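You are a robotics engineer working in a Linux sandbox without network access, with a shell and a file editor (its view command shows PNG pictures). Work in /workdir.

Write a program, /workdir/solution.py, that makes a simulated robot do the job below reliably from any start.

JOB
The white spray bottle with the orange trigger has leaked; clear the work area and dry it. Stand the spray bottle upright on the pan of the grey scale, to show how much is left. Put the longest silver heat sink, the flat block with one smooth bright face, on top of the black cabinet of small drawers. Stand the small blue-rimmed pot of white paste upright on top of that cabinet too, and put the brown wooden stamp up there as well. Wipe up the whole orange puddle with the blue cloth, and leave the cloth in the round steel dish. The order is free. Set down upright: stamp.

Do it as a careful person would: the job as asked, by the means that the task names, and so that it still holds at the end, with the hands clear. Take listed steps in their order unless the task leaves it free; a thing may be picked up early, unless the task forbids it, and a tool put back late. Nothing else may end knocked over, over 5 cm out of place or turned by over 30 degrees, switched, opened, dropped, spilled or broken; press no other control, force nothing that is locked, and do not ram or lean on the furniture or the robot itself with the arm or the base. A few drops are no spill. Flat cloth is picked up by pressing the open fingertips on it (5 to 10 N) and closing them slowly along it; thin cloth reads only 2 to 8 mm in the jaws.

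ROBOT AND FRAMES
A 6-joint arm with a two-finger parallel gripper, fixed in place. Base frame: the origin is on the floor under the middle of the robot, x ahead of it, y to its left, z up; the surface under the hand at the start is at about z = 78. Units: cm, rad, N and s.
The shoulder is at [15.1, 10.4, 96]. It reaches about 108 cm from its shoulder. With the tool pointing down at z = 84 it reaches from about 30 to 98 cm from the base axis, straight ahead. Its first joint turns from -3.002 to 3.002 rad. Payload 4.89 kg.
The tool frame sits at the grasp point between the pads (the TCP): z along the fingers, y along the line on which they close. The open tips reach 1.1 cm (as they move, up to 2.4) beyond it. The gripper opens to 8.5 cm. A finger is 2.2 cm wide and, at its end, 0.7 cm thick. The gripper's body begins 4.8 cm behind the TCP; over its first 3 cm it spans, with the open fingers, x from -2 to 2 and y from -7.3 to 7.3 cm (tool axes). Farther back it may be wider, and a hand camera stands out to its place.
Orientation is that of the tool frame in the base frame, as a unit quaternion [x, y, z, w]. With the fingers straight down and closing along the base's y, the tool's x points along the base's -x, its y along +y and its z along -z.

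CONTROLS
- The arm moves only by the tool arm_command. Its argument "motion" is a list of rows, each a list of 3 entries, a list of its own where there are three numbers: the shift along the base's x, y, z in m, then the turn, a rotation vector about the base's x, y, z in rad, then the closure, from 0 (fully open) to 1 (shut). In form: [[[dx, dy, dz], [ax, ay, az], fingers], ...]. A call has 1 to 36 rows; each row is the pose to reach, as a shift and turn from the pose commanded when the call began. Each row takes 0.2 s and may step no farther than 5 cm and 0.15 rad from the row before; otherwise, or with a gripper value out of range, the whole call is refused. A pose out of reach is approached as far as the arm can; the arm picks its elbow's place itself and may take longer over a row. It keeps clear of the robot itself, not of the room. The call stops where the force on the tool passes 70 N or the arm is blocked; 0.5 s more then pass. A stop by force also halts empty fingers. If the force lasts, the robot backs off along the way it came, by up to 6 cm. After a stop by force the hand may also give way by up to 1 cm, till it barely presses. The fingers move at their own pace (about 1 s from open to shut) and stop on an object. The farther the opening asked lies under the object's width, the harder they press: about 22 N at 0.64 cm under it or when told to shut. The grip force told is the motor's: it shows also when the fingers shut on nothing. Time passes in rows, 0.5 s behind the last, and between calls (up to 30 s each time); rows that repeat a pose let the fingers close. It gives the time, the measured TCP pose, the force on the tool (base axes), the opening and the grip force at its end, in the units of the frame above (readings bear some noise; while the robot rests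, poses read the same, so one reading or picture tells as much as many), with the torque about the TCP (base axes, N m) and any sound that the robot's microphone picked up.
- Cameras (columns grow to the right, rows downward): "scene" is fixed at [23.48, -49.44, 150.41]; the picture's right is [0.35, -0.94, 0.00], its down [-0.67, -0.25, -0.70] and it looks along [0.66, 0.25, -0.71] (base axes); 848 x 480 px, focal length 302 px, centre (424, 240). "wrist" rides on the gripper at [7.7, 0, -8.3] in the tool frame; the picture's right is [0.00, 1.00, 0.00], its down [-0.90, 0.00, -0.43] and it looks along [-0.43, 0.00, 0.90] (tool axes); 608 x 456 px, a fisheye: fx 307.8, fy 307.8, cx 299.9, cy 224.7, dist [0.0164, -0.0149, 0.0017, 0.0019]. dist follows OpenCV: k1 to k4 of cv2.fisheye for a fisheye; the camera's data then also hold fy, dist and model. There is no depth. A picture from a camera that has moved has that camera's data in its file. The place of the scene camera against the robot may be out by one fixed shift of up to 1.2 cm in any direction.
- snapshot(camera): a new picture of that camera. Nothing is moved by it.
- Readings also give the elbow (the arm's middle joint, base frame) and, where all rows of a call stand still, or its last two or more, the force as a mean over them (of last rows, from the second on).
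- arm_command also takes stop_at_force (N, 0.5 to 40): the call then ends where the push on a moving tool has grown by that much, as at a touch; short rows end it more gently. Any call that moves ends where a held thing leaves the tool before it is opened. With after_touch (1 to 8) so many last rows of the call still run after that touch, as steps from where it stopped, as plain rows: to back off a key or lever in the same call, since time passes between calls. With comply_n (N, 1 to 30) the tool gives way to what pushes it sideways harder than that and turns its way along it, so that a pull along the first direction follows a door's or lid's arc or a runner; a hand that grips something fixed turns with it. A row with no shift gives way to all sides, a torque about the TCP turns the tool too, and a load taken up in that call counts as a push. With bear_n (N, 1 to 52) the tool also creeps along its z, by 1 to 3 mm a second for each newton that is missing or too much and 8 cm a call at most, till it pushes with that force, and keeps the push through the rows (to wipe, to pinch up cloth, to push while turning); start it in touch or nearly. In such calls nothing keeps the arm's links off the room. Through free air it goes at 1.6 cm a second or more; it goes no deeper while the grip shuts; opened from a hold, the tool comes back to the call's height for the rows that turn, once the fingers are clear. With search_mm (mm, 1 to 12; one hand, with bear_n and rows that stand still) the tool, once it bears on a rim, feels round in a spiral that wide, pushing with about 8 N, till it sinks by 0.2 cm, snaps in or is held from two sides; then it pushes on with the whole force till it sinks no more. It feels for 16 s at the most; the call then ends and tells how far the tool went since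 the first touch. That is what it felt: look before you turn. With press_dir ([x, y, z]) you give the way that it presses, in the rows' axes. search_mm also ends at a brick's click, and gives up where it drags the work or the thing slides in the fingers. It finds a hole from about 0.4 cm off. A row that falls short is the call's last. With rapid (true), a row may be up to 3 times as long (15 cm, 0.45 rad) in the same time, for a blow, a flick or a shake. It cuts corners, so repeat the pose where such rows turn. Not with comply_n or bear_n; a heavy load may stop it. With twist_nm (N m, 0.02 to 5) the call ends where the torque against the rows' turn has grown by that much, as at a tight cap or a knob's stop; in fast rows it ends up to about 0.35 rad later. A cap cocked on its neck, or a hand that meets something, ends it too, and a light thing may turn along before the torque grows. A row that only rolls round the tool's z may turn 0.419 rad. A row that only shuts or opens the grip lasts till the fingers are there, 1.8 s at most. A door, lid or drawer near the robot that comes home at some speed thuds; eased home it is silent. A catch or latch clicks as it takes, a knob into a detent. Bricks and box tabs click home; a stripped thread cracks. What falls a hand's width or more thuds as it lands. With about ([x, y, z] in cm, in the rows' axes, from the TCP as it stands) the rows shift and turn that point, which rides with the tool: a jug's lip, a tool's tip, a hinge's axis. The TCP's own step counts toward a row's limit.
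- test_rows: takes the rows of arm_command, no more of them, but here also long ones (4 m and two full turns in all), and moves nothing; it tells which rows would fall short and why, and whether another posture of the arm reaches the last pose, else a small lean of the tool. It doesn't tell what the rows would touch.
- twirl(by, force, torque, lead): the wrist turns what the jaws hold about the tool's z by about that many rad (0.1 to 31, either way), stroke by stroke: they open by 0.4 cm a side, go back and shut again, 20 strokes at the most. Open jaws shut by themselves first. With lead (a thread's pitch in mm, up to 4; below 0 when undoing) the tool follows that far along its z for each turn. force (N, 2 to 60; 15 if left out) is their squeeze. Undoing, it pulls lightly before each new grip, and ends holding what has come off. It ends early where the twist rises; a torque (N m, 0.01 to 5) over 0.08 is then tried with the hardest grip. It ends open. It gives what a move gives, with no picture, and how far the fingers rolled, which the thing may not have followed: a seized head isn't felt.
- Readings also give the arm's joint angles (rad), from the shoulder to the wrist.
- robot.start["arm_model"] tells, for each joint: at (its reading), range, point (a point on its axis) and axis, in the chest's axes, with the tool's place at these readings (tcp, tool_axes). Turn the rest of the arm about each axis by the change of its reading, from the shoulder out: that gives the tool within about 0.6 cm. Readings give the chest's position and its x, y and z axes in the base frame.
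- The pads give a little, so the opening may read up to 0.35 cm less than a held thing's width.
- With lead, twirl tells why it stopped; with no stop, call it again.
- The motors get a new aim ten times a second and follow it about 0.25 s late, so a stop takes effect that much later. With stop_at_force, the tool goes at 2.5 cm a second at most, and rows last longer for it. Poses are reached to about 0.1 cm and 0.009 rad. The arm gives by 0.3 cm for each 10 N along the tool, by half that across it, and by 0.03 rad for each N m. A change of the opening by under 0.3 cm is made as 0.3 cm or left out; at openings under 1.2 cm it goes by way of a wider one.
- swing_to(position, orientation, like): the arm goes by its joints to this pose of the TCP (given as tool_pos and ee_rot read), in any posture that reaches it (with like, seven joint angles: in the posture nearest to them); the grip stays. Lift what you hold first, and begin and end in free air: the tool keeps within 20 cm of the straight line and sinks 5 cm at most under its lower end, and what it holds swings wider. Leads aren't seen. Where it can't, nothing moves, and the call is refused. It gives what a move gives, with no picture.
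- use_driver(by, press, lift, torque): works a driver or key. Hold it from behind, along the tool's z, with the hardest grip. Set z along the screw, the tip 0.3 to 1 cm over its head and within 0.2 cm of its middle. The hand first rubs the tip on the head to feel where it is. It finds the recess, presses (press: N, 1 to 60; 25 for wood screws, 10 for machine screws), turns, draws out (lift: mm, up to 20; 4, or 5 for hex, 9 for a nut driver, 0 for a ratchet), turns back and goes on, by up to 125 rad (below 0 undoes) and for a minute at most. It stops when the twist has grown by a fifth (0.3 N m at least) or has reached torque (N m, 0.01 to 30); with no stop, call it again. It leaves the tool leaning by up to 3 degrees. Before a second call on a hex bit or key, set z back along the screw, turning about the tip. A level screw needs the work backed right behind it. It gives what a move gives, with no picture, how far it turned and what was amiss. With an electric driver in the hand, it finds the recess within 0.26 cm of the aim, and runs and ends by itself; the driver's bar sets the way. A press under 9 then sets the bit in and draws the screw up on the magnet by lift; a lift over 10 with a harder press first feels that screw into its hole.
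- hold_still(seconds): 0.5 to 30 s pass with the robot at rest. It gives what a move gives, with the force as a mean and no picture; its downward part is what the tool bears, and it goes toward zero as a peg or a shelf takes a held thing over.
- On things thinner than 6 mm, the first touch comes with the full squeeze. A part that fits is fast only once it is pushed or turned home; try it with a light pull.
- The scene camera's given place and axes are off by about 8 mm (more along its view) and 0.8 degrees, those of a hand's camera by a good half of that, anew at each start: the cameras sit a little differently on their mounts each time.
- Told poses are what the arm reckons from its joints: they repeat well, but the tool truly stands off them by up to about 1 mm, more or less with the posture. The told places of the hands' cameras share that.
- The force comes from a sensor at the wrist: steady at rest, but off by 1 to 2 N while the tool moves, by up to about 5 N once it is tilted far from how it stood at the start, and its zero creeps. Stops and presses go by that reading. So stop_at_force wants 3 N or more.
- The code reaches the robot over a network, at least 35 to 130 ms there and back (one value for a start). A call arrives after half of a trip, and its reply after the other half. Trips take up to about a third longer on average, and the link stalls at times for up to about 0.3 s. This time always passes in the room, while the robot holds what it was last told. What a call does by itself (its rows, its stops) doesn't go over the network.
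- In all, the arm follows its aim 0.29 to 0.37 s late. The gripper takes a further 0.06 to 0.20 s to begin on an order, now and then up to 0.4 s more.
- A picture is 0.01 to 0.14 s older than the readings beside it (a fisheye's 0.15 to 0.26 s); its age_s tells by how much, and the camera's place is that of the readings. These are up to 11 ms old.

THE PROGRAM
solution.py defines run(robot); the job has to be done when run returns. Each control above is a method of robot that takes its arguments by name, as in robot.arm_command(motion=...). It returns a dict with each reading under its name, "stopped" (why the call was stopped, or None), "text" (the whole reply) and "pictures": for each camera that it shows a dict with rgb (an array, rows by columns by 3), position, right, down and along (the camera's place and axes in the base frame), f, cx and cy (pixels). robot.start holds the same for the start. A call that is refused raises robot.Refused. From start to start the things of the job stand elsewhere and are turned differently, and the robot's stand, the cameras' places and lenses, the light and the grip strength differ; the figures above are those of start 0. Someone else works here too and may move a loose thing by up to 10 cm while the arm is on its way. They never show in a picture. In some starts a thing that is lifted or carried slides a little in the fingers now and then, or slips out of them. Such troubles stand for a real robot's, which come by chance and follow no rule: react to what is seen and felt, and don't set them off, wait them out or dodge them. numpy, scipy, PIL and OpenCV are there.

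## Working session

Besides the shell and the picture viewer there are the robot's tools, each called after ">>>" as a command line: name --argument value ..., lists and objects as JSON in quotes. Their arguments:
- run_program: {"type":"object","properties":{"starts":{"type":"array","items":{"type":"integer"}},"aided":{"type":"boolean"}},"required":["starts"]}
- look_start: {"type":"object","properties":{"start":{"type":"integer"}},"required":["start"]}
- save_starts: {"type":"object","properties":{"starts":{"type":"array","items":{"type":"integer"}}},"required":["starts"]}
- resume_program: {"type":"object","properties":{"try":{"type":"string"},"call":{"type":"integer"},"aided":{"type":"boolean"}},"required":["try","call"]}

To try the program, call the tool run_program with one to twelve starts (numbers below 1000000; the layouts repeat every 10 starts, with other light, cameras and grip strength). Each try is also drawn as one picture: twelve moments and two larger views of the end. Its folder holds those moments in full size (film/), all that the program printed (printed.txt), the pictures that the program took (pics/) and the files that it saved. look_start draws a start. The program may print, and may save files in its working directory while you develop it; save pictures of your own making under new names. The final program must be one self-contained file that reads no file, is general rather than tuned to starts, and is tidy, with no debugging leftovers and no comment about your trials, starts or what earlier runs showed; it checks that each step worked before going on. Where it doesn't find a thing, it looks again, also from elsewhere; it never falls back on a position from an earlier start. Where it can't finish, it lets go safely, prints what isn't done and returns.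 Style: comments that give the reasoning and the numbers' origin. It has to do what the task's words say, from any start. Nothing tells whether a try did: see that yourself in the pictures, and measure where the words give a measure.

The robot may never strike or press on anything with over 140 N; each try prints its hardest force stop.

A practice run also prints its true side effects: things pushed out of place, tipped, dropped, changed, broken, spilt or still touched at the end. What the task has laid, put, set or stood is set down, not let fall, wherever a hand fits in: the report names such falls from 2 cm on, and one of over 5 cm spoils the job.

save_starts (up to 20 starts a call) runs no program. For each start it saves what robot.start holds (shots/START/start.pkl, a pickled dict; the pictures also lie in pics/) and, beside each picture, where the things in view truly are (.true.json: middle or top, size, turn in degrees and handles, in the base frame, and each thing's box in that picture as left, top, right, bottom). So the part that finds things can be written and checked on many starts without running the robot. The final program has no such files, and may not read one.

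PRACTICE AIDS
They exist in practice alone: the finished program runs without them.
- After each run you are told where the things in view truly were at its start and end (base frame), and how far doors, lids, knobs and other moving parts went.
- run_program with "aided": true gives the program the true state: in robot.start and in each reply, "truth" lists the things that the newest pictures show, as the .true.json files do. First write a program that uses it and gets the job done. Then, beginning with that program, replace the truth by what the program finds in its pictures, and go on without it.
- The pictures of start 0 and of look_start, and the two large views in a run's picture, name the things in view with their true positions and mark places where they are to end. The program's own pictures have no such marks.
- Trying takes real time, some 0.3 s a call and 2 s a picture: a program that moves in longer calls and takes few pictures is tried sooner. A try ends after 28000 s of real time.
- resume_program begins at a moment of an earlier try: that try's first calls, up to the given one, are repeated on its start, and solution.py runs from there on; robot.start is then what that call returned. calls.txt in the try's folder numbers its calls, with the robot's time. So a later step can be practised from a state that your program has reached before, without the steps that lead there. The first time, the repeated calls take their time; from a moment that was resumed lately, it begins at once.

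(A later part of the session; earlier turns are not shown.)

View /workdir/runs/024_start129/film.png

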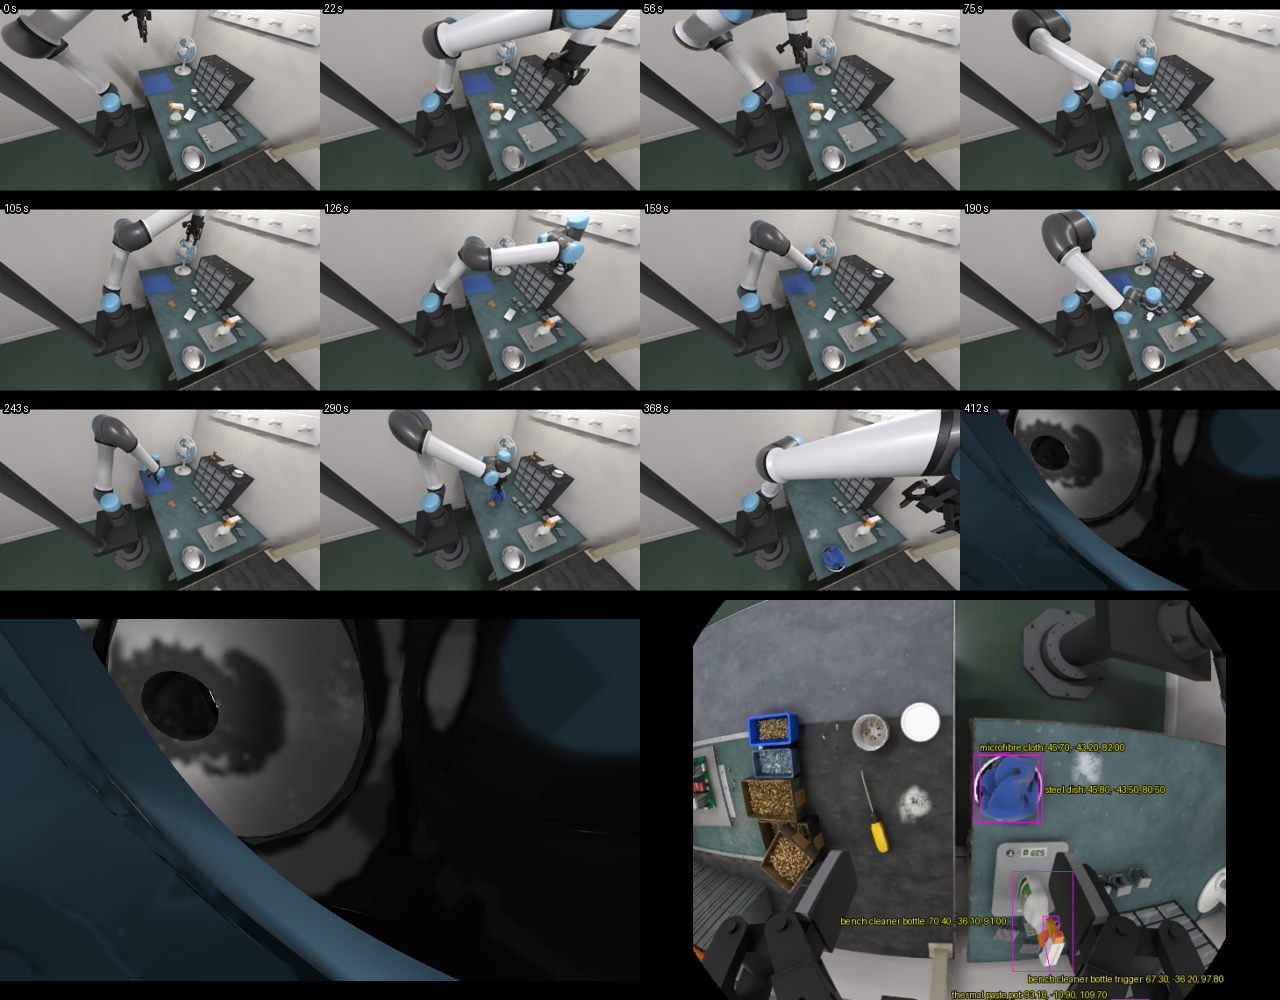

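```bash
cd /workdir && wc -l src/*.py && cat src/head.py src/arm.py
```

```text
    71 src/aided.py
   243 src/arm.py
    54 src/calib.py
   201 src/cloth.py
    43 src/devwrap.py
    22 src/exp1.py
    66 src/exp2.py
    27 src/exp3.py
     8 src/exp4.py
    43 src/exp5.py
    12 src/exp6.py
    64 src/head.py
    14 src/head0.py
   272 src/job.py
    32 src/main.py
    17 src/main_cloth.py
    11 src/main_rigid.py
   264 src/scene.py
    42 src/stress.py
   413 src/vision.py
  1919 total
"""Clears and dries the bench after the spray bottle has leaked.

The wrist camera surveys the bench, and each thing is found by matching a simple solid model of
it to the pictures' colours. The bottle goes onto the scale; the heat sink, the pot and the stamp
go onto the cabinet. The cloth is gathered into a wad, wipes up the puddle and is left in the dish.

Units are cm, N and degrees, in the base frame.
"""
import contextlib
import copy
import itertools
import math
from dataclasses import dataclass, replace
from typing import NamedTuple

import cv2
import numpy as np
from scipy import ndimage
from scipy.optimize import least_squares
from scipy.spatial.distance import cdist
from scipy.spatial.transform import Rotation

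# From the description of the robot and its place.
BENCH_Z = 78.0
FULL_GAP = 8.5
EMPTY_GAP = 0.15        # shut jaws read 0; even thin cloth keeps them 0.2 cm apart
MAX_ROWS = 36
ROW_TURN = 7.5          # a row may turn by 0.15 rad, which is 8.6 degrees

HIGH = BENCH_Z + 45     # the TCP's height for travel: the fingertips clear the 41 cm fan
HUB = np.array([55.0, 0.0, HIGH])       # the middle of the arm's reach, where any heading is possible
BENCH_RED, BENCH_BLUE = -0.21, 0.02     # the teal bench's log(R/G) and log(B/G) in neutral light


class Failed(Exception):
    """A step that can't be finished; the message says why."""


class Lost(Exception):
    """What was held has slipped out of the fingers."""


class Missed(Exception):
    """The fingers have met something else than what they were to take."""


def wrap(degrees):
    return (degrees + 180) % 360 - 180


def turn_z(degrees):
    c, s = math.cos(math.radians(degrees)), math.sin(math.radians(degrees))
    return np.array([[c, -s, 0], [s, c, 0], [0, 0, 1]])


def turn_y(degrees):
    c, s = math.cos(math.radians(degrees)), math.sin(math.radians(degrees))
    return np.array([[c, 0, s], [0, 1, 0], [-s, 0, c]])


def level_distance(a, b):
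    return math.hypot(a[0] - b[0], a[1] - b[1])


# --------------------------------------------------------------------------------------
# The arm
# --------------------------------------------------------------------------------------
class Pose(NamedTuple):
    """A pose of the TCP whose jaws close along a level line.

    yaw is the heading in degrees (0: jaws along the base's y, camera toward the robot). It is
    not wrapped, because it stands for the last joint's winding. lean, in degrees, swings the
    fingers from straight down toward that heading.
    """
    p: np.ndarray
    yaw: float = 0.0
    lean: float = 0.0

    @property
    def rot(self):
        """The tool's axes as columns."""
        return turn_z(self.yaw) @ turn_y(-self.lean) @ np.diag([-1.0, 1.0, -1.0])

    def shifted(self, x=0.0, y=0.0, z=0.0):
        return self._replace(p=self.p + (x, y, z))

    def at_height(self, z):
        return self.shifted(z=z - self.p[2])

    def backed(self, distance):
        """The pose drawn back along the fingers."""
        return self._replace(p=self.p - distance * self.rot[:, 2])

    def toward(self, other, share):
        return Pose(*(a + (b - a) * share for a, b in zip(self, other)))


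def pose(x, y, z, yaw=0.0, lean=0.0):
    return Pose(np.array([x, y, z], float), yaw, lean)


def tip_reach(gap):
    """How far the fingertips pass the TCP: 1.1 cm wide open, 2.4 cm shut, on their links' arc."""
    return 2.4 - 1.3 * (gap / FULL_GAP) ** 3


class Kinematics:
    """Closed-form posture (elbow up, wrist down) of the arm that robot.start describes."""

    def __init__(self, start):
        model = start["arm_model"]
        point = np.array(model["point"]) + start["chest position"]
        axis = np.array(model["axis"])
        tcp = np.array(model["tcp"]) + start["chest position"]
        side = axis[1]

        def in_plane(v):
            return np.linalg.norm(v - (v @ side) * side)

        self.base = point[0]
        self.upper = in_plane(point[3] - point[1])
        self.fore = in_plane(point[4] - point[3])
        self.offset = (point[5] - point[0]) @ side
        self.wrist = abs((point[6] - point[5]) @ axis[5])
        self.hand = (tcp - point[5]) @ axis[6]
        self.roll_limit = np.degrees(model["range"][6][1])
        self.elbow_range = model["range"][3]

    def links(self, at):
        """Balls (x, y, z, radius) along the wrist and forearm, or None if `at` is out of reach."""
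        tool_x, _, tool_z = at.rot.T
        wrist2 = at.p - self.hand * tool_z
        dx, dy = (wrist2 - self.base)[:2]
        radius = math.hypot(dx, dy)
        if radius < self.offset + 8:
            return None
        swing = math.atan2(dy, dx) - math.asin(self.offset / radius)
        out = np.array([math.cos(swing), math.sin(swing), 0.0])
        side = np.array([-out[1], out[0], 0.0])
        bend = np.cross(side, tool_z)
        if np.linalg.norm(bend) < 0.4:                      # near the wrist's singular line
            return None
        bend /= np.linalg.norm(bend)
        roll = math.degrees(math.atan2(np.cross(bend, tool_x) @ tool_z, bend @ tool_x))
        plain = math.degrees(swing) - at.yaw                # the roll if the hand were upright
        if abs(plain + wrap(roll - plain)) > self.roll_limit - 4:
            return None
        wrist1 = wrist2 + self.wrist * bend
        span = wrist1 - self.offset * side - self.base
        length = np.linalg.norm(span)
        cosine = (length ** 2 - self.upper ** 2 - self.fore ** 2) / (2 * self.upper * self.fore)
        if not math.cos(self.elbow_range[1] - 0.1) < cosine < math.cos(self.elbow_range[0] + 0.25):
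            return None
        rise = math.atan2(span[2], span @ out) + math.acos(
            (self.upper ** 2 + length ** 2 - self.fore ** 2) / (2 * self.upper * length))
        elbow = self.base + self.upper * (math.cos(rise) * out + [0, 0, math.sin(rise)])
        end = self.base + span
        # The hand has to stay off the arm's own column, shoulder and upper arm (radius 6 to 7.5).
        own = [self.base + (0, 0, h) for h in (-16, -8, 0)]
        own += [self.base + self.offset * side + (elbow - self.base) * s for s in np.linspace(0, 1, 7)]
        hand = [wrist1, wrist2, at.backed(16).p, at.backed(6).p, at.p + 8.4 * tool_x - 11 * tool_z]
        if cdist(own, hand).min() < 13.0:
            return None
        centres = [wrist2, wrist2 - 3 * tool_z, wrist1, wrist1 + 3 * bend, end, end - 3 * side]
        centres += [end + (elbow - end) * s for s in (0.2, 0.4, 0.6)]
        return np.column_stack([centres, np.full(len(centres), 4.6)])

    def reaches(self, at):
        return self.links(at) is not None


def hand_balls(at, gap):
    """Balls (x, y, z, radius) that cover the fingers, the gripper's body and its two boxes."""
    half, tip = gap / 2, tip_reach(gap)
    balls = [(0, 0, -z, 4.0) for z in (11, 14, 17, 20)]
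    balls += [(0, 0, -7, 2.6), (8.4, 0, -11, 3.0), (-4, 0, -11.5, 2.2)]
    for s in (-1, 1):
        balls += [(x, s * (half + 0.4), z, 0.6) for x in (-0.6, 0.6) for z in (tip - 0.6, tip - 2.0)]
        balls += [(0, s * (half + 1.2), tip - 4.3, 1.5), (0, s * (3.2 + 0.55 * half), -5.8, 2.0)]
    balls = np.array(balls, float)
    balls[:, :3] = at.p + balls[:, :3] @ at.rot.T
    return balls


class Arm:
    """Moves by arm_command and keeps the newest readings."""

    def __init__(self, robot):
        self.robot = robot
        self.kinematics = Kinematics(robot.start)
        self.reading = robot.start
        self.closure = 0.0
        self.holding = False

    @property
    def pose(self):
        joints = self.reading["joint angles"]
        wound = math.degrees(joints[0] - joints[6])
        _, tool_y, tool_z = Rotation.from_quat(self.reading["ee_rot"]).as_matrix().T
        yaw = wound + wrap(math.degrees(math.atan2(-tool_y[0], tool_y[1])) - wound)
        lean = math.degrees(math.atan2(tool_z @ turn_z(yaw)[:, 0], -tool_z[2]))
        return Pose(np.array(self.reading["tool_pos"], float), yaw, lean)

    @property
    def gap(self):
        return self.reading["finger_gap"]

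    def command(self, rows, **options):
        self.reading = self.robot.arm_command(motion=rows, **options)
        stopped = self.reading["stopped"]
        if self.holding and ("left the tool" in (stopped or "") or self.gap < EMPTY_GAP):
            self.holding = False
            raise Lost
        return stopped

    def _turn_to(self, at):
        return (Rotation.from_matrix(at.rot) * Rotation.from_quat(self.reading["ee_rot"]).inv()).as_rotvec()

    def _poses_through(self, targets, step, turn):
        """The way through the targets, in steps of `step` cm and `turn` degrees at most."""
        poses, last = [], self.pose
        for target in targets:
            angle = math.hypot(target.yaw - last.yaw, target.lean - last.lean)
            count = math.ceil(max(np.linalg.norm(target.p - last.p) / step, angle / turn) - 0.01)
            poses += [last.toward(target, (k + 1) / count) for k in range(count)]
            last = target
        return poses

    def _rows(self, poses):
        here = self.pose.p
        return [[((at.p - here) / 100).tolist(), self._turn_to(at).tolist(), self.closure] for at in poses]

    def can_pass(self, *targets):
        """Whether the robot's own test finds the way through the targets within reach and clear of its body."""
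        rows = self._rows(self._poses_through(targets, 100, 45)[:MAX_ROWS])
        return "fall short" not in self.robot.test_rows(motion=rows)["text"]

    def move(self, *targets, step=4.0, **options):
        """Goes through the targets in rows of `step` cm at most; returns why it stopped early."""
        askew = self._turn_to(self.pose)        # left over from a stop, or from a pose out of reach
        if np.linalg.norm(askew) > 0.017:
            count = math.ceil(np.linalg.norm(askew) / math.radians(ROW_TURN))
            self.command([[[0, 0, 0], (askew * (k + 1) / count).tolist(), self.closure] for k in range(count)])
        poses = self._poses_through(targets, step, ROW_TURN)
        for first in range(0, len(poses), MAX_ROWS):
            part = poses[first:first + MAX_ROWS]
            stopped = self.command(self._rows(part), **options)
            if stopped:
                return stopped
            if "out of reach" in self.reading["text"] and np.linalg.norm(part[-1].p - self.pose.p) > 1.5:
                raise Failed("the arm has fallen short of a pose")
        return None

    def raised(self, at, z=HIGH):
        """The pose lifted to the height z; where the arm doesn't reach that, drawn in toward the hub."""
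        top = at.at_height(max(z, at.p[2]))
        hub = Pose(np.append(HUB[:2], top.p[2]), at.yaw, 0.0)
        return next(filter(self.kinematics.reaches, (top.toward(hub, k / 20) for k in range(20))), hub)

    def reaches_between(self, start, end):
        return all(self.kinematics.reaches(start.toward(end, share)) for share in np.linspace(0.1, 0.9, 9))

    def travel(self, target, z=HIGH, by=()):
        """Rises to the height z, crosses there and comes down on the target.

        `by` lists places (x, y) to pass, the best first; the first one within reach is taken.
        """
        start, end = self.raised(self.pose, z), self.raised(target, z)
        middle = start.toward(end, 0.5)
        for place in [*by, middle.p[:2], HUB[:2]]:
            via = middle._replace(p=np.append(place, middle.p[2]))
            if self.reaches_between(start, via) and self.reaches_between(via, end):
                break
        stopped = self.move(start, via, end, target)
        if stopped:
            raise Failed(f"the arm was {stopped}")

    def set_gap(self, gap):
        closure, self.holding = 1 - gap / FULL_GAP, False
        if closure != self.closure:
            self.closure = closure
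            self.command([[[0, 0, 0], [0, 0, 0], closure]])

    def grip(self, closures=(1.0,), **options):
        """Shuts the jaws, by way of these closures."""
        self.closure = 1.0
        self.command([[[0, 0, 0], [0, 0, 0], closure] for closure in closures], **options)
        self.holding = self.gap > EMPTY_GAP

    def settle(self):
        """Lets the arm come to rest: a fisheye picture is up to 0.26 s older than its readings."""
        self.reading = self.robot.hold_still(seconds=0.5)

    def let_go_safely(self):
        """Lowers whatever is held until something bears it, opens and draws back."""
        if self.holding:
            self.holding = False
            with contextlib.suppress(Failed):
                self.move(self.pose.at_height(BENCH_Z + 2.5), step=0.5, stop_at_force=4)
        self.set_gap(FULL_GAP)
        # Folded up against itself, the arm only gets out by bringing the hand upright on the way.
        back = self.pose.backed(5)
        for out in (back, back._replace(lean=back.lean / 2)):
            with contextlib.suppress(Failed):
                return self.move(out, self.raised(out), step=2)
```

```bash
cd /workdir && cat src/main.py && cat build.sh && cat chk.sh && cat ed.py
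```

```text
# --------------------------------------------------------------------------------------
# The job
# --------------------------------------------------------------------------------------
ROUNDS = 3


def run(robot):
    arm = Arm(robot)
    scene = Scene(arm)
    try:
        scene.survey()
    except (Failed, robot.Refused) as error:
        print(f"Nothing is done: {error}")
        return
    # The solid things go first, which clears the bench for the cloth.
    jobs = [Mover(scene, shape) for shape in GOALS] + [Wiper(scene)]
    undone = {}
    # Each job looks before it acts, so a round in which none has to act is the final check.
    for _ in range(ROUNDS):
        acted = False
        for job in jobs:
            try:
                if undone.pop(job, None):       # whatever went wrong may have moved things
                    scene.look_over()
                acted |= job.run()
            except (Failed, robot.Refused) as error:
                undone[job] = f"Not done: {job.task} ({error})"
                P('  FAILED', undone[job])
                arm.let_go_safely()
        if not acted and not undone:
            break
    print("\n".join(undone.values()) or "The job is done.")
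#!/bin/bash
# usage: build.sh main_file [dev]
cd /workdir
if [ -n "$2" ]; then
cat src/head.py src/arm.py src/vision.py src/calib.py src/scene.py src/job.py src/cloth.py src/$1.py src/devwrap.py > solution.py
else
cat src/head.py src/arm.py src/vision.py src/calib.py src/scene.py src/job.py src/cloth.py src/$1.py | grep -v '^ *P(' > solution.py
fi
python3 -m py_compile solution.py && wc -l solution.py
#!/bin/bash
for d in runs/$1_start*; do echo "== ${d#runs/} $(grep -c '^#' $d/log.txt) $(tail -1 $d/printed.txt | cut -c1-80)"; grep -n "FAILED\|left the tool\|REJECTED\|out of reach\|fall short\|miss<\|Traceback\|note [A-Z]*_\|passed its limit\|blocked" $d/log.txt | cut -c1-${2:-130}; done
def rep(f,a,b):
    s=open('src/'+f).read(); assert s.count(a)==1,(f,a,s.count(a)); open('src/'+f,'w').write(s.replace(a,b))
def span(f,a,b,new):
    s=open('src/'+f).read(); i=s.index(a); j=s.index(b,i) if b else len(s); open('src/'+f,'w').write(s[:i]+new+s[j:])
```

```bash
cd /workdir && cat src/scene.py src/calib.py
```

```text
# --------------------------------------------------------------------------------------
# What is where
# --------------------------------------------------------------------------------------
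# Two rows across the arm's reach; then a look ahead, at what stands by the wall, and a look back.
SURVEY = [pose(42, -32, HIGH), pose(42, 0, HIGH), pose(42, 30, HIGH),
          pose(62, 28, HIGH, 0, -5), pose(62, 0, HIGH, 0, -5), pose(62, -28, HIGH, 0, -5),
          pose(62, -12, HIGH + 3, 0, 22), pose(62, 12, HIGH + 3, 0, 22), pose(60, 0, HIGH, -150)]
# Other places and headings, for what the first pictures didn't show.
SECOND_SURVEY = [pose(55, -22, HIGH, -90), pose(52, 8, HIGH, -90, 10), pose(52, 30, HIGH, 60),
                 pose(55, 0, HIGH, 70), pose(48, -15, HIGH, 0, 12), pose(66, 15, HIGH, 0, 12)]
REACH = box((15, 115), (-65, 80), (0,))


class Scene:
    """Takes the pictures and keeps what they have shown."""

    def __init__(self, arm):
        self.arm = arm
        self.camera = Camera(arm.robot.start["pictures"]["wrist"])
        self.views = []         # with an empty hand: the last survey's, and the newest six since
        self.things = {}
        self.bench = REACH      # the corners of the bench's top
        self.untouched = {}     # for each thing's name, the first views with that thing hidden
        self.puddle = np.zeros((0, 2))      # the places (x, y) that are wet
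        self.spill = None                   # the puddle's middle, as it was first seen

    def look(self, at=None, z=HIGH):
        if at is not None:
            self.arm.travel(at, z)
        self.arm.settle()
        picture = self.arm.robot.snapshot(camera="wrist")["pictures"]["wrist"]
        view = View(self.camera, picture, self.arm.reading)
        if self.arm.holding:        # the cloth hides what is behind it
            view.free &= 1 - cv2.dilate(view.colour["cloth"], np.ones((11, 11), np.uint8))
        else:
            self.views = self.views[:len(SURVEY)] + self.views[len(SURVEY):][-5:] + [view]
        return view

    def vantage(self, place, side=0.0):
        """A pose high over the bench from which the camera faces this place, seen from `side` cm to its left."""
        best = np.array([place[0] - 9, place[1] + side, HIGH])
        for share in np.linspace(0, 1, 21):
            p = best + share * (HUB - best)
            # The camera sits 8 cm before and above the TCP and looks 25 degrees ahead of the fingers.
            ahead = math.degrees(math.atan2(place[0] - p[0] + 8, HIGH + 8 - place[2]))
            at = Pose(p, 0.0, float(np.clip(ahead - 25, -15, 12)))
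            if self.arm.kinematics.reaches(at):
                break
        return at

    def look_at(self, place, spread=10.0):
        """Two views of a place, from either side."""
        sides = sorted((-spread, spread), key=lambda side: abs(place[1] + side - self.arm.pose.p[1]))
        return [self.look(self.vantage(place, side)) for side in sides]

    def survey(self):
        """Calibrates the camera, finds the bench and notes whatever the first pictures show."""
        for poses in (SURVEY, SECOND_SURVEY):
            for at in poses:
                self.look(at)
            grid = Grid(REACH, 1.0)
            teal = ndimage.binary_opening(grid.share(self.views, "teal", BENCH_Z)[0] > 0.7, iterations=2)
            if teal.any():
                # Things on the bench cut it into pieces; gaps of up to 16 cm are bridged.
                teal &= largest_patch(ndimage.binary_dilation(teal, iterations=8))
                self.bench = cv2.boxPoints(cv2.minAreaRect(grid.xy[teal].astype(np.float32)))
                if calibrate(self.camera, self.views, Grid(self.bench, 0.2)) >= 100:
                    break
        else:
            raise Failed("the pictures don't agree on the bench")
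        for shape in (CABINET, SCALE, DISH, BOTTLE, SINK, POT, STAMP):
            self.seek(shape, self.views)
        self.puddle = self.wet_places(self.views)
        self.find(CABINET)      # from afar its black top is hard to tell from its shadow
        self.untouched = {name: [view.without(thing) for view in self.views] for name, thing in self.things.items()}

    def look_over(self):
        """Replaces all views by a new survey, for when things may have been pushed."""
        self.views = []
        for at in SURVEY:
            self.look(at)

    def wet_places(self, views):
        """The places (x, y) round the spill where these views agree that the bench is orange."""
        grid = Grid(self.bench, 0.25)
        share, seen = grid.share(views, "orange", BENCH_Z)
        wet = ndimage.binary_opening((share > 0.6) & (seen >= 1))
        for thing in self.things.values():      # the stamp and the trigger have that colour, too
            wet &= ~grid.covered(thing.points, 1.5)
        if self.spill is None:
            patch = largest_patch(wet)
            if patch.sum() * grid.cell ** 2 < 5:        # a few drops are no spill
                return np.zeros((0, 2))
            self.spill = np.append(grid.xy[patch].mean(0), BENCH_Z)
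        return grid.xy[wet & (np.linalg.norm(grid.xy - self.spill[:2], axis=2) < 10)]

    def seek(self, shape, views):
        """Searches these views for the thing, wherever it could be; notes it if it is there."""
        # Once the hand has been at work, the thing may have fallen over; the bottle even with its neck off the bench.
        forms = [shape] + [form for form in FALLEN if form.name == shape.name and form.name in self.untouched]
        grid = Grid(widened(self.bench, 6 if BOTTLE_LEFT in forms else 0), 0.5)
        supports = [(grid, BENCH_Z)]
        others = [other for name, other in self.things.items() if name != shape.name]
        if shape in GOALS:
            supports += [(Grid(other.points, 0.5), other.top) for other in others
                         if other.shape in (GOALS[shape].base, SCALE)]
        for (top, z), other in itertools.product(supports, others):
            if other.top > z:
                top.inside &= ~top.covered(other.points)
        if shape is STAMP and len(self.puddle):
            grid.inside &= ~grid.covered(self.puddle, 3.0)
        found = [thing for form in forms for support in supports for thing in search(form, views, *support)]
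        last = self.things.get(shape.name)
        if last:
            found.append(settled(last, views))
        found = [thing for thing in found if thing.merit >= 0 and (shape not in GOALS or self.credible(thing, views))]
        if not found:
            return None
        # Of two good matches, the one nearer to the last place is the likelier.
        return self.note(max(found, key=lambda thing: thing.merit - level_distance(thing.p, (last or thing).p) / 100))

    def credible(self, thing, views):
        """Whether a match is where it was or seen whole, and isn't something that has stood there all along."""
        last = self.things.get(thing.shape.name)
        stayed = last and last.shape is thing.shape and np.linalg.norm(last.p - thing.p) < 1.5
        if not stayed and max(match(thing, view)[1] for view in views) < 0.85:
            return False
        if thing.shape in (SINK, SINK_UPSIDE_DOWN, SINK_ON_END) and not fins_agree(thing, views):
            return False
        before = best_views(thing, self.untouched.get(thing.shape.name, []), 4)
        return scored(thing, before).score < 0.75 * thing.score

    def confirm(self, thing, views, least=0.0):
        """The thing as these views show it close to its expected place, or None if its merit is under `least`."""
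        thing = settled(thing, views)
        P('  confirm', thing.shape.name, round(thing.score, 2), '' if thing.merit >= least else 'REJECTED')
        return self.note(thing) if thing.merit >= least else None

    def note(self, thing):
        period = thing.shape.period or 360
        self.things[thing.shape.name] = thing._replace(yaw=(thing.yaw + period / 2) % period - period / 2)
        return self.things[thing.shape.name]

    def find(self, shape):
        """Where the thing is now: looks where it was last seen, then over the whole bench."""
        last = self.things.get(shape.name)
        views = self.look_at(last.p + (0, 0, last.shape.mark[1][2])) if last else []
        for poses in ((), SURVEY[:8], SECOND_SURVEY):
            views += [self.look(at) for at in poses]
            thing = views and self.seek(shape, views)
            if thing and thing.shape is not shape:      # it takes views from well aside to tell which way round it lies
                views += self.look_at(thing.p, 20)
                thing = self.seek(shape, views[-4:])
            if thing:
                return thing
        self.things.pop(shape.name, None)
        raise Failed(f"the {shape.name} can't be found")


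class Obstacles:
    """How far any point is from what the hand must not touch while it goes for the target.

    A cell over the bench counts as taken unless some picture shows the bench, the cloth or the
    puddle right through it. That covers the fan and the small parts, which have no model. Higher
    than 25 cm the pictures overlap too little; what reaches so high is taken to be as tall as the fan.
    """
    CELL = 0.75
    TOUCH = 3.75

    def __init__(self, scene, target=None):
        self.kinematics, self.cabinet = scene.arm.kinematics, scene.things[CABINET.name]
        self.views = scene.views
        self.grid = grid = Grid(scene.bench, self.CELL)
        self.levels = np.arange(BENCH_Z + 1.2, BENCH_Z + 50, self.CELL)
        taken = self._unseen()
        # Over the things that have a model, the model knows better.
        outlines = [thing.points for thing in scene.things.values()
                    if thing.shape is not CABINET and not (target and thing.shape.name == target.shape.name)]
        outlines.append(self.cabinet.world(box((-8.8, 7.4), (-19.4, 19.4), (30,))))     # with its handles
        for points in outlines + ([target.points] if target else []):
            taken[:, grid.covered(points, 1.2)] = False
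        # Nothing floats, but what is over 12 cm tall may overhang its foot by 7 cm.
        standing = ndimage.binary_opening(np.logical_and.accumulate(taken), np.ones((1, 2, 2)))
        tall = standing[self.levels > BENCH_Z + 12][0]
        taken = standing | taken & (ndimage.distance_transform_edt(~tall, self.CELL) < 7)
        for points in outlines:
            taken[self.levels < points[:, 2].max()] |= grid.covered(points)
        self.bare = grid.inside & ~taken.any(0)
        self.distance = ndimage.distance_transform_edt(~taken, self.CELL) - self.CELL / 2

    def _unseen(self):
        """The cells, level by level, that no picture sees through."""
        seen = self.levels[self.levels < BENCH_Z + 25]
        cells = np.vstack([self.grid.at(z) for z in seen])
        taken = np.ones(cells.shape[:2], bool)
        for view in self.views:
            empty = (view.colour["bench"] | view.colour["cloth"] | view.colour["orange"]) & view.free
            empty = cv2.morphologyEx(empty, cv2.MORPH_OPEN, np.ones((5, 5), np.uint8))
            taken &= view.sample(cells, empty)[0] == 0
        taken = taken.reshape(len(seen), *self.grid.inside.shape)
        taken = taken[np.minimum(np.arange(len(self.levels)), len(seen) - 1)]
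        taken[self.levels > BENCH_Z + 41] = False
        taken &= ndimage.binary_erosion(self.grid.inside, iterations=4)
        # Shiny flanks mirror the bench, so low things are filled in down from their tops.
        low = self.levels < BENCH_Z + 7
        taken[low] = np.logical_or.accumulate(taken[low][::-1])[::-1]
        return taken

    def room_to_things(self, balls):
        """For each ball (x, y, z, radius), the room between it and the nearest taken cell."""
        index = np.column_stack([balls[:, 2] - self.levels[0], balls[:, :2] - self.grid.low]) / self.CELL
        inner = np.clip(index, 0, np.array(self.distance.shape) - 1)
        beyond = np.linalg.norm(index - inner, axis=1) * self.CELL
        return np.hypot(ndimage.map_coordinates(self.distance, inner.T, order=1), beyond) - balls[:, 3]

    def room_to_furniture(self, balls):
        """For each ball, the room between it and the cabinet, the wall or the bench."""
        x, y, z = ((balls[:, :3] - self.cabinet.p) @ turn_z(self.cabinet.yaw)).T
        cabinet = np.linalg.norm(np.maximum([-8.8 - x, abs(y) - 19.4, z - 30], 0), axis=0)
        # The wall is right behind the cabinet. From 26 cm above it, hooks stand out as far as its middle.
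        hooks = np.hypot(np.maximum(-x, 0), np.maximum(30 + 26 - z, 0))
        bench = np.where(balls[:, 3] > 1, z, np.inf)        # only the fingertips belong close to it
        return np.min([cabinet, 9 - x, hooks, bench], axis=0) - balls[:, 3]

    def crowding(self, path, load=None, gap=FULL_GAP):
        """A cost of these poses: 0 with 2.5 cm of room all round, and TOUCH with none.

        It is infinite if they are out of reach or run into the furniture. The taken cells are only
        an outer bound of the things, so they merely cost where the hand can feel its way; the arm's
        links can't. `load` holds balls in the tool's axes.
        """
        balls = [self.kinematics.links(at) for at in path]
        if any(links is None for links in balls) or self.room_to_things(np.vstack(balls)).min() < -1:
            return math.inf
        balls += [hand_balls(at, gap) for at in path]
        if load is not None:
            balls += [np.column_stack([at.p + load[:, :3] @ at.rot.T, load[:, 3]]) for at in path]
        balls = np.vstack(balls)
        room = self.room_to_furniture(balls)
        if room.min() < -0.3:       # the balls are that much larger than the hand
            return math.inf
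        room = np.minimum(room, self.room_to_things(balls))
        return 3 * max(0, 1 - room.min()) + 0.3 * max(0, 2.5 - room.min()) + 0.1 * np.maximum(1 - room, 0).sum()

    def places_to_pass(self, start, end):
        """Places between two points, the best first: a short way with little standing under it."""
        crowded = ndimage.distance_transform_edt(self.bare, self.CELL) < 5

        def cost(place):
            return sum(np.linalg.norm(b - a) * (1 + 4 * self.grid.read(crowded, np.linspace(a, b, 20)).mean())
                       for a, b in ((start[:2], place), (place, end[:2])))

        return sorted(self.grid.xy[::5, ::5].reshape(-1, 2), key=cost)[:8]

    def open_place(self, near, radius, shun):
        """The place closest to `near` with `radius` of bare bench around it, free of the colours to shun."""
        bare = self.bare.copy()
        for colour in shun:
            bare &= self.grid.share(self.views, colour, BENCH_Z)[0] < 0.4
        lack = np.maximum(radius - ndimage.distance_transform_edt(np.pad(bare, 1), self.CELL)[1:-1, 1:-1], 0)
        cost = 20 * lack + np.linalg.norm(self.grid.xy - near[:2], axis=2)
        return np.append(self.grid.xy.reshape(-1, 2)[cost.argmin()], BENCH_Z)


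def bench_texture(view, grid):
    """The bare bench's mottle as seen from above, freed of light and shade; 0 elsewhere."""
    bare = cv2.morphologyEx(view.colour["bench"], cv2.MORPH_CLOSE, np.ones((5, 5), np.uint8))
    bare = cv2.erode(bare & view.free, np.ones((7, 7), np.uint8))
    image, bare = view.sample(grid.at(BENCH_Z), np.log(view.rgb.sum(2, dtype=np.float32) + 6), bare)
    bare = bare.astype(np.float32)

    def blurred(sigma):
        return cv2.GaussianBlur(image * bare, (0, 0), sigma) / (cv2.GaussianBlur(bare, (0, 0), sigma) + 1e-6)

    mottle = blurred(0.9) - blurred(3.5)
    bare[ndimage.maximum_filter(abs(mottle) * bare, 5) > 0.12] = 0      # edges, not mottle
    return np.clip(mottle, -0.04, 0.04) * bare, bare


def calibrate(camera, views, grid):
    """Finds the camera's mounting error: the one that makes all views agree on the bench's mottle.

    Returns the number of patches that agree.
    """
    half, reach = round(4.5 / grid.cell), round(2.6 / grid.cell)       # 9 cm patches, sought within 2.6 cm
    textures = [bench_texture(view, grid) for view in views]
    pairs = []
    for (a, (mottle_a, bare_a)), (b, (mottle_b, bare_b)) in itertools.combinations(zip(views, textures), 2):
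        both = cv2.blur(bare_a * bare_b, (2 * half + 1,) * 2)
        places = []
        for row, column in itertools.product(*(range(half + reach, n - half - reach, half) for n in both.shape)):
            if both[row, column] < 0.65:
                continue
            patch = mottle_a[row - half:row + half + 1, column - half:column + half + 1]
            around = mottle_b[row - half - reach:row + half + reach + 1,
                              column - half - reach:column + half + reach + 1]
            fit = cv2.matchTemplate(around, patch, cv2.TM_CCORR_NORMED)
            i, j = np.unravel_index(fit.argmax(), fit.shape)
            if fit[i, j] > 0.35 and 0 < min(i, j) and max(i, j) < 2 * reach:
                peak = [(line[0] - line[2]) / (2 * (line[0] + line[2] - 2 * line[1]))      # parabola's top
                        for line in (fit[i - 1:i + 2, j], fit[i, j - 1:j + 2])]
                here = grid.xy[row, column]
                places.append([[*here, BENCH_Z], [*(here + (np.add((i, j), peak) - reach) * grid.cell), BENCH_Z]])
        if places:
            places = np.array(places)
            pairs.append((a, a.project(places[:, 0]), b, b.project(places[:, 1])))

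    def misfit(error):
        camera.shift, camera.turn = error[:3], Rotation.from_rotvec(np.radians(error[3:])).as_matrix()
        apart = [(a.on_level(in_a, BENCH_Z) - b.on_level(in_b, BENCH_Z))[:, :2].ravel() for a, in_a, b, in_b in pairs]
        return np.concatenate(apart + [0.1 * error])        # the error is known to be small

    error = np.zeros(6)
    for scale in (0.5, 0.1):
        error = least_squares(misfit, error, loss="cauchy", f_scale=scale).x
    return int((np.hypot(*misfit(error)[:-6].reshape(-1, 2).T) < 0.25).sum())
```

```bash
cd /workdir && cat src/job.py
```

```text
# --------------------------------------------------------------------------------------
# Moving the solid things
# --------------------------------------------------------------------------------------
class Goal(NamedTuple):
    base: Shape             # what the thing is put on
    spots: tuple            # places on that, in its own axes, in the order of preference


# The pan's middle is 1.8 cm behind the scale's. Spots 13 cm apart leave room for the open fingers.
GOALS = {
    BOTTLE: Goal(SCALE, ((1.8, 0),)),
    POT: Goal(CABINET, ((-0.5, -13), (-0.5, 0), (-0.5, 13))),
    STAMP: Goal(CABINET, ((-0.5, 13), (-0.5, 0), (-0.5, -13))),
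    SINK: Goal(CABINET, ((0, 0), (0, -13), (0, 13))),
}


class Grip(NamedTuple):
    """How a shape is taken."""
    hold: tuple             # the point between the pads, in the shape's axes
    width: float            # of the shape between the jaws
    every: float            # the jaws fit at every so many degrees round it
    leans: tuple            # of the hand, in the order of preference
    turn: float = 0         # about the jaws' line, to bring a fallen shape up

    @property
    def opening(self):
        """1.5 cm to either side cover the error of its place; wider jaws would meet its neighbours sooner."""
        return min(self.width + 3.0, FULL_GAP)

    def fingers(self, at):
        """Where the two open fingers are at this pose."""
        return at.p + np.outer((-0.5, 0.5), self.opening * at.rot[:, 1])


# The bottle hangs from its head, behind the trigger. What goes on the cabinet is held with a lean:
# an upright hand would hardly reach there, and the wrist would meet the hooks on the wall.
# A fallen thing is brought up by swinging the hand from its lean over to the other side. Near the
# bench that can end at -66 degrees, or with the camera underneath at 50 (60 for the tall bottle).
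LEANS = (22, 28, 35)
GRIPS = {
    BOTTLE: Grip((-0.6, 0, 21.2), 2.4, 180, (0, 12, -12)),
    POT: Grip((0, 0, 1.7), 6.3, 15, LEANS),
    STAMP: Grip((0, 0, 5.5), 2.4, 15, LEANS),
    SINK: Grip((0, 0, 1.4), 5.8, 180, LEANS),
    BOTTLE_LEFT: Grip((-3.5, 0, 2.6), 8.0, 360, (-30,), 91),
    BOTTLE_RIGHT: Grip((-3.5, 0, 2.6), 8.0, 360, (-30,), 91),
    STAMP_FLAT: Grip((2.5, 0, 1.3), 2.4, 360, (28, -40), 90),
    STAMP_ON_EDGE: Grip((2.5, 0, 1.4), 2.4, 360, (40, -52), 106),
    POT_ON_SIDE: Grip((0.4, 0, 3.2), 6.3, 360, (28, -45), 90),
    POT_UPSIDE_DOWN: Grip((0, 0, 1.7), 6.3, 45, (28, -45), 90),
    SINK_ON_SIDE: Grip((0, 0, 3.8), 2.8, 180, (28, -40), 90),
    SINK_ON_END: Grip((0.2, 0, 7.5), 5.8, 360, (28, -45), 90),
    SINK_UPSIDE_DOWN: Grip((0, 0, 1.4), 5.8, 180, (28, -40), 90),
}
STANDOFF = 9.0      # the hand lines up this far back along its fingers
HOVER = 7.0         # a thing is brought this high over its place before it is lowered
TRIES = 12
MISSES = 3


def setback(height, lean, width):
    """How far back from a hold at this height the TCP stays, for the pads' corners to clear the support by 0.4 cm."""
    cos, sin = math.cos(math.radians(lean)), abs(math.sin(math.radians(lean)))
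    return max(0.0, tip_reach(width) + (0.4 + 1.1 * sin - height) / cos)


class Mover:
    """Takes a solid thing to its goal, looking before every touch and after every release."""

    def __init__(self, scene, shape):
        self.scene, self.arm = scene, scene.arm
        self.shape, self.goal = shape, GOALS[shape]
        self.task = f"the {shape.name} onto the {self.goal.base.name}"
        self.missed = []        # the grasps that met something else, or shut on the wrong width

    def arrived(self, thing):
        """Whether the thing stands on its goal, with its middle well inside the edges."""
        base = self.scene.things[self.goal.base.name]
        x, y, z = (thing.p - base.p) @ turn_z(base.yaw)
        if thing.shape is not self.shape or z < 1:
            return False
        if base.shape is SCALE:         # the pan is 14 cm square, the bottle's foot up to 8 cm wide
            return math.hypot(x - self.goal.spots[0][0], y) < 3.0
        return abs(x) < 4.0 and abs(y) < 16.0

    def run(self):
        """Returns whether the thing had to be moved."""
        scene, name = self.scene, self.shape.name
        if self.goal.base.name not in scene.things:
            scene.find(self.goal.base)
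        thing, fell, misses = scene.find(self.shape), False, 0
        for attempt in range(TRIES + 1):
            if self.arrived(thing) and not fell:        # what fell onto its goal hasn't been set down yet
                return attempt > 0
            if attempt == TRIES or misses == MISSES:
                raise Failed(f"{attempt} attempts didn't get it there")
            try:
                step = self.deliver if thing.shape is self.shape else self.bring_up
                thing, fell = step(thing, Obstacles(scene, thing)), False
            except (Lost, Missed) as trouble:
                self.arm.set_gap(FULL_GAP)
                if isinstance(trouble, Lost):
                    scene.things[name], fell = thing._replace(p=np.append(self.arm.pose.p[:2], thing.p[2])), True
                else:
                    misses += 1
                scene.look_over()
                scene.seek(self.shape, scene.views)
                thing = None
            thing = thing or scene.find(self.shape)

    def way_in(self, grasp):
        """The poses by which the hand comes to a grasp, from there outward."""
        ready = grasp.backed(STANDOFF)
        return [grasp, grasp.backed(3)] + [ready.toward(self.arm.raised(ready), share) for share in np.linspace(0, 1, 5)]

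    def feasible(self, grasp, down):
        """Whether the arm gets to the grasp, on to where it sets the thing down, and away from there."""
        arm, (_, _, ready, *_, top) = self.arm, self.way_in(grasp)
        over, away = down.shifted(z=HOVER), down.backed(STANDOFF)
        return arm.kinematics.reaches(over) and arm.can_pass(
            arm.raised(arm.pose), top._replace(p=HUB), top, ready, grasp, ready, top, over, down, away, arm.raised(away))

    def grasps(self, thing, obstacles, lean, back, first):
        """(cost, pose) for each heading at which the jaws fit, counted from `first`."""
        grip = GRIPS[thing.shape]
        for yaw in np.arange(first % grip.every - 360, 360, grip.every):
            grasp = Pose(thing.world(grip.hold), yaw, lean).backed(back)
            if self.arm.kinematics.reaches(grasp):
                # Fingers that come down within 2 cm of where they missed before are likely to miss again.
                again = sum(cdist(grip.fingers(grasp), grip.fingers(missed)).min(1).max() < 2 for missed in self.missed)
                yield obstacles.crowding(self.way_in(grasp), gap=grip.opening) + abs(yaw) / 200 + 5 * again, grasp

    def deliver(self, thing, obstacles):
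        """Carries the upright thing to its goal; returns it as seen there, or None if it has to be found anew."""
        arm, scene, grip = self.arm, self.scene, GRIPS[thing.shape]
        options = [(cost + abs(lean - grip.leans[0]) / 10, grasp) for lean in grip.leans for cost, grasp in
                   self.grasps(thing, obstacles, lean, setback(grip.hold[2], lean, grip.width), thing.yaw)]
        grasp = cheapest(options, lambda grasp: self.feasible(grasp, self.target(grasp)[0]))
        grasp = self.pick(thing, grasp, obstacles)
        if not grasp:
            return None
        down, placed = self.target(grasp)
        over = down.shifted(z=HOVER)
        carry = max(over.p[2], grasp.p[2] + 10)     # 10 cm under its foot clear the dish and the small parts
        arm.travel(over, carry, obstacles.places_to_pass(arm.pose.p, over.p))
        if self.goal.base is SCALE:                 # the scale is loose, too
            view = scene.look()
            view.hide(placed.points + (0, 0, HOVER))
            scene.confirm(scene.things[SCALE.name], [view]) or scene.seek(SCALE, [view])
            down, placed = self.target(grasp)
            arm.move(down.shifted(z=HOVER))
        scene.things[self.shape.name] = placed
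        self.set_down(down)
        return scene.confirm(placed, [scene.look()])

    def target(self, grasp):
        """The hand's pose, and the thing, once it stands on the first free spot of its goal."""
        base, thing = self.scene.things[self.goal.base.name], self.scene.things[self.shape.name]
        others = [other.p for other in self.scene.things.values() if other is not thing and other.p[2] > base.top - 1]
        spot = max((base.world((x, y, base.top - base.p[2])) for x, y in self.goal.spots),
                   key=lambda spot: min([10.0] + [level_distance(spot, other) for other in others]))
        turn = (base.yaw if base.shape is CABINET else 0.0) - grasp.yaw
        down = Pose(spot + turn_z(turn) @ (grasp.p - thing.p), grasp.yaw + turn, grasp.lean)
        return down, Thing(self.shape, spot, thing.yaw + turn)

    def swings(self, thing, obstacles, lean, turn):
        """The two best grasps at this lean for turning a fallen thing by `turn`.

        Each comes with its cost, and with the hand's pose after the turn, over the origin.
        """
        grip = GRIPS[thing.shape]
        after = lean - math.copysign(turn, lean)
        height = -((thing.points - thing.world(grip.hold)) @ turn_z(thing.yaw) @ turn_y(turn))[:, 2].min()
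        back = max(setback(grip.hold[2], lean, grip.width), setback(height, after, grip.width))
        # The shape's +x goes up. So the hand heads that way if it swings forward, else the other way.
        firsts = [thing.yaw + 180 * (lean > 0)] if turn else [thing.yaw, thing.yaw + 180]
        grasps = [option for first in firsts for option in self.grasps(thing, obstacles, lean, back, first)]
        return [(cost, grasp, pose(0, 0, height, 0, after).backed(back))
                for cost, grasp in sorted(grasps, key=lambda option: option[0])[:2] if cost < math.inf]

    def bring_up(self, thing, obstacles):
        """Turns a fallen thing up by a quarter turn and sets it on the open bench.

        Where it lies too close to something for that, it is first laid there the right way round.
        """
        grip = GRIPS[thing.shape]
        place = obstacles.open_place((thing.p + HUB) / 2, 9, shun=("orange", "cloth"))

        def next_cost(yaw):
            laid = Thing(thing.shape, place - turn_z(yaw) @ (grip.hold[0], 0, 0), yaw)
            return min([12] + [4 + swing[0] for lean in grip.leans
                               for swing in self.swings(laid, obstacles, lean, grip.turn)])

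        options, headings = [], range(-180, 181, 30)
        later = [next_cost(yaw) for yaw in headings]
        for lean, turn in [(lean, grip.turn) for lean in grip.leans] + [(lean, 0) for lean in (0, 25, -25, 45)]:
            for cost, grasp, turned in self.swings(thing, obstacles, lean, turn):
                load = np.column_stack([(thing.points[::5] - grasp.p) @ grasp.rot, np.zeros(len(thing.points[::5]))])
                carry = max(grasp.p[2], BENCH_Z + turned.p[2]) + 12
                for yaw in headings:
                    down = Pose(place + turn_z(yaw) @ turned.p, yaw, turned.lean)
                    start, end = grasp.backed(5).at_height(carry), down.at_height(carry)
                    away = down.backed(STANDOFF)
                    total = (cost + obstacles.crowding([start.toward(end, k / 6) for k in range(7)], load, grip.width)
                             + obstacles.crowding([down, away, away.shifted(z=12)]) + abs(yaw - grasp.yaw) / 200)
                    if not turn:
                        total += np.interp(wrap(thing.yaw + yaw - grasp.yaw), headings, later)
                    options.append((total, (grasp, down, carry)))
        grasp, down, carry = cheapest(options, lambda plan: self.feasible(*plan[:2]))
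        if self.pick(thing, grasp, obstacles):
            self.arm.travel(down.shifted(z=HOVER), carry)
            self.scene.things[self.shape.name] = Thing(self.shape, place)
            self.set_down(down)

    def pick(self, thing, grasp, obstacles):
        """Lifts the thing off its support; returns the grasp, or None if it isn't as expected."""
        arm, scene, grip = self.arm, self.scene, GRIPS[thing.shape]
        # Someone may move it while the hand is on its way, so look from above and again from close by.
        arm.travel(self.way_in(grasp)[-1])
        for near in (False, True):
            ready = grasp.backed(STANDOFF)
            if near:
                tight = obstacles.crowding(self.way_in(grasp)[2:]) > obstacles.TOUCH - 1.5      # under 0.5 cm
                if arm.move(ready, **(dict(step=0.5, stop_at_force=10) if tight else {})):
                    self.miss(grasp, arm.pose.shifted(z=3))
            views = best_views(thing, [scene.look()], 1)
            if not views:       # the hand hides it
                continue
            seen = scene.confirm(thing, views, -0.3)        # it has been told apart; this is about its place
            turn = wrap(2 * (seen.yaw - thing.yaw)) / 2 if seen else 0
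            if not seen or level_distance(seen.p, thing.p) > 1.5 or abs(turn) > 15:
                return None
            thing, grasp = seen, Pose(seen.p + turn_z(turn) @ (grasp.p - thing.p), grasp.yaw + turn, grasp.lean)
        arm.set_gap(grip.opening)
        if arm.move(grasp.backed(5), grasp, step=0.5, stop_at_force=10) and arm.pose.p[2] > grasp.p[2] + 0.4:
            self.miss(grasp, ready)
        arm.grip()
        if abs(arm.gap - grip.width) > 0.7:
            arm.set_gap(grip.opening)
            self.miss(grasp, ready)
        # Close to the cabinet the drawers' handles overhang the thing: draw it out from under them.
        clear, cabinet = grasp.shifted(z=0.5), scene.things[CABINET.name]
        x, y, z = ((thing.points - cabinet.p) @ turn_z(cabinet.yaw)).T
        if z.min() < 1 and abs(y).min() < 20 and x.max() < -7:
            clear = clear._replace(p=clear.p - max(0.0, x.max() + 11) * turn_z(cabinet.yaw)[:, 0])
        arm.move(grasp.shifted(z=0.5), clear, clear.backed(5), step=1)
        return grasp

    def miss(self, grasp, retreat):
        self.missed.append(grasp)
        self.arm.move(retreat, step=2)
        raise Missed

    def set_down(self, down):
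        """Lowers the held thing till its support takes it (it may have slid in the fingers) and lets go."""
        arm = self.arm
        if not (arm.move(down.shifted(z=2.5), step=1, stop_at_force=4)
                or arm.move(down.shifted(z=-1.5), step=0.12, stop_at_force=5)):
            raise Failed("nothing is there to bear it")
        arm.set_gap(FULL_GAP)
        arm.move(arm.pose.backed(STANDOFF), step=2)


def cheapest(options, feasible=lambda choice: True):
    """The feasible choice with the least cost among (cost, choice) pairs."""
    for cost, choice in sorted(options, key=lambda option: option[0]):
        if cost < math.inf and feasible(choice):
            return choice
    raise Failed("it is out of reach")
```

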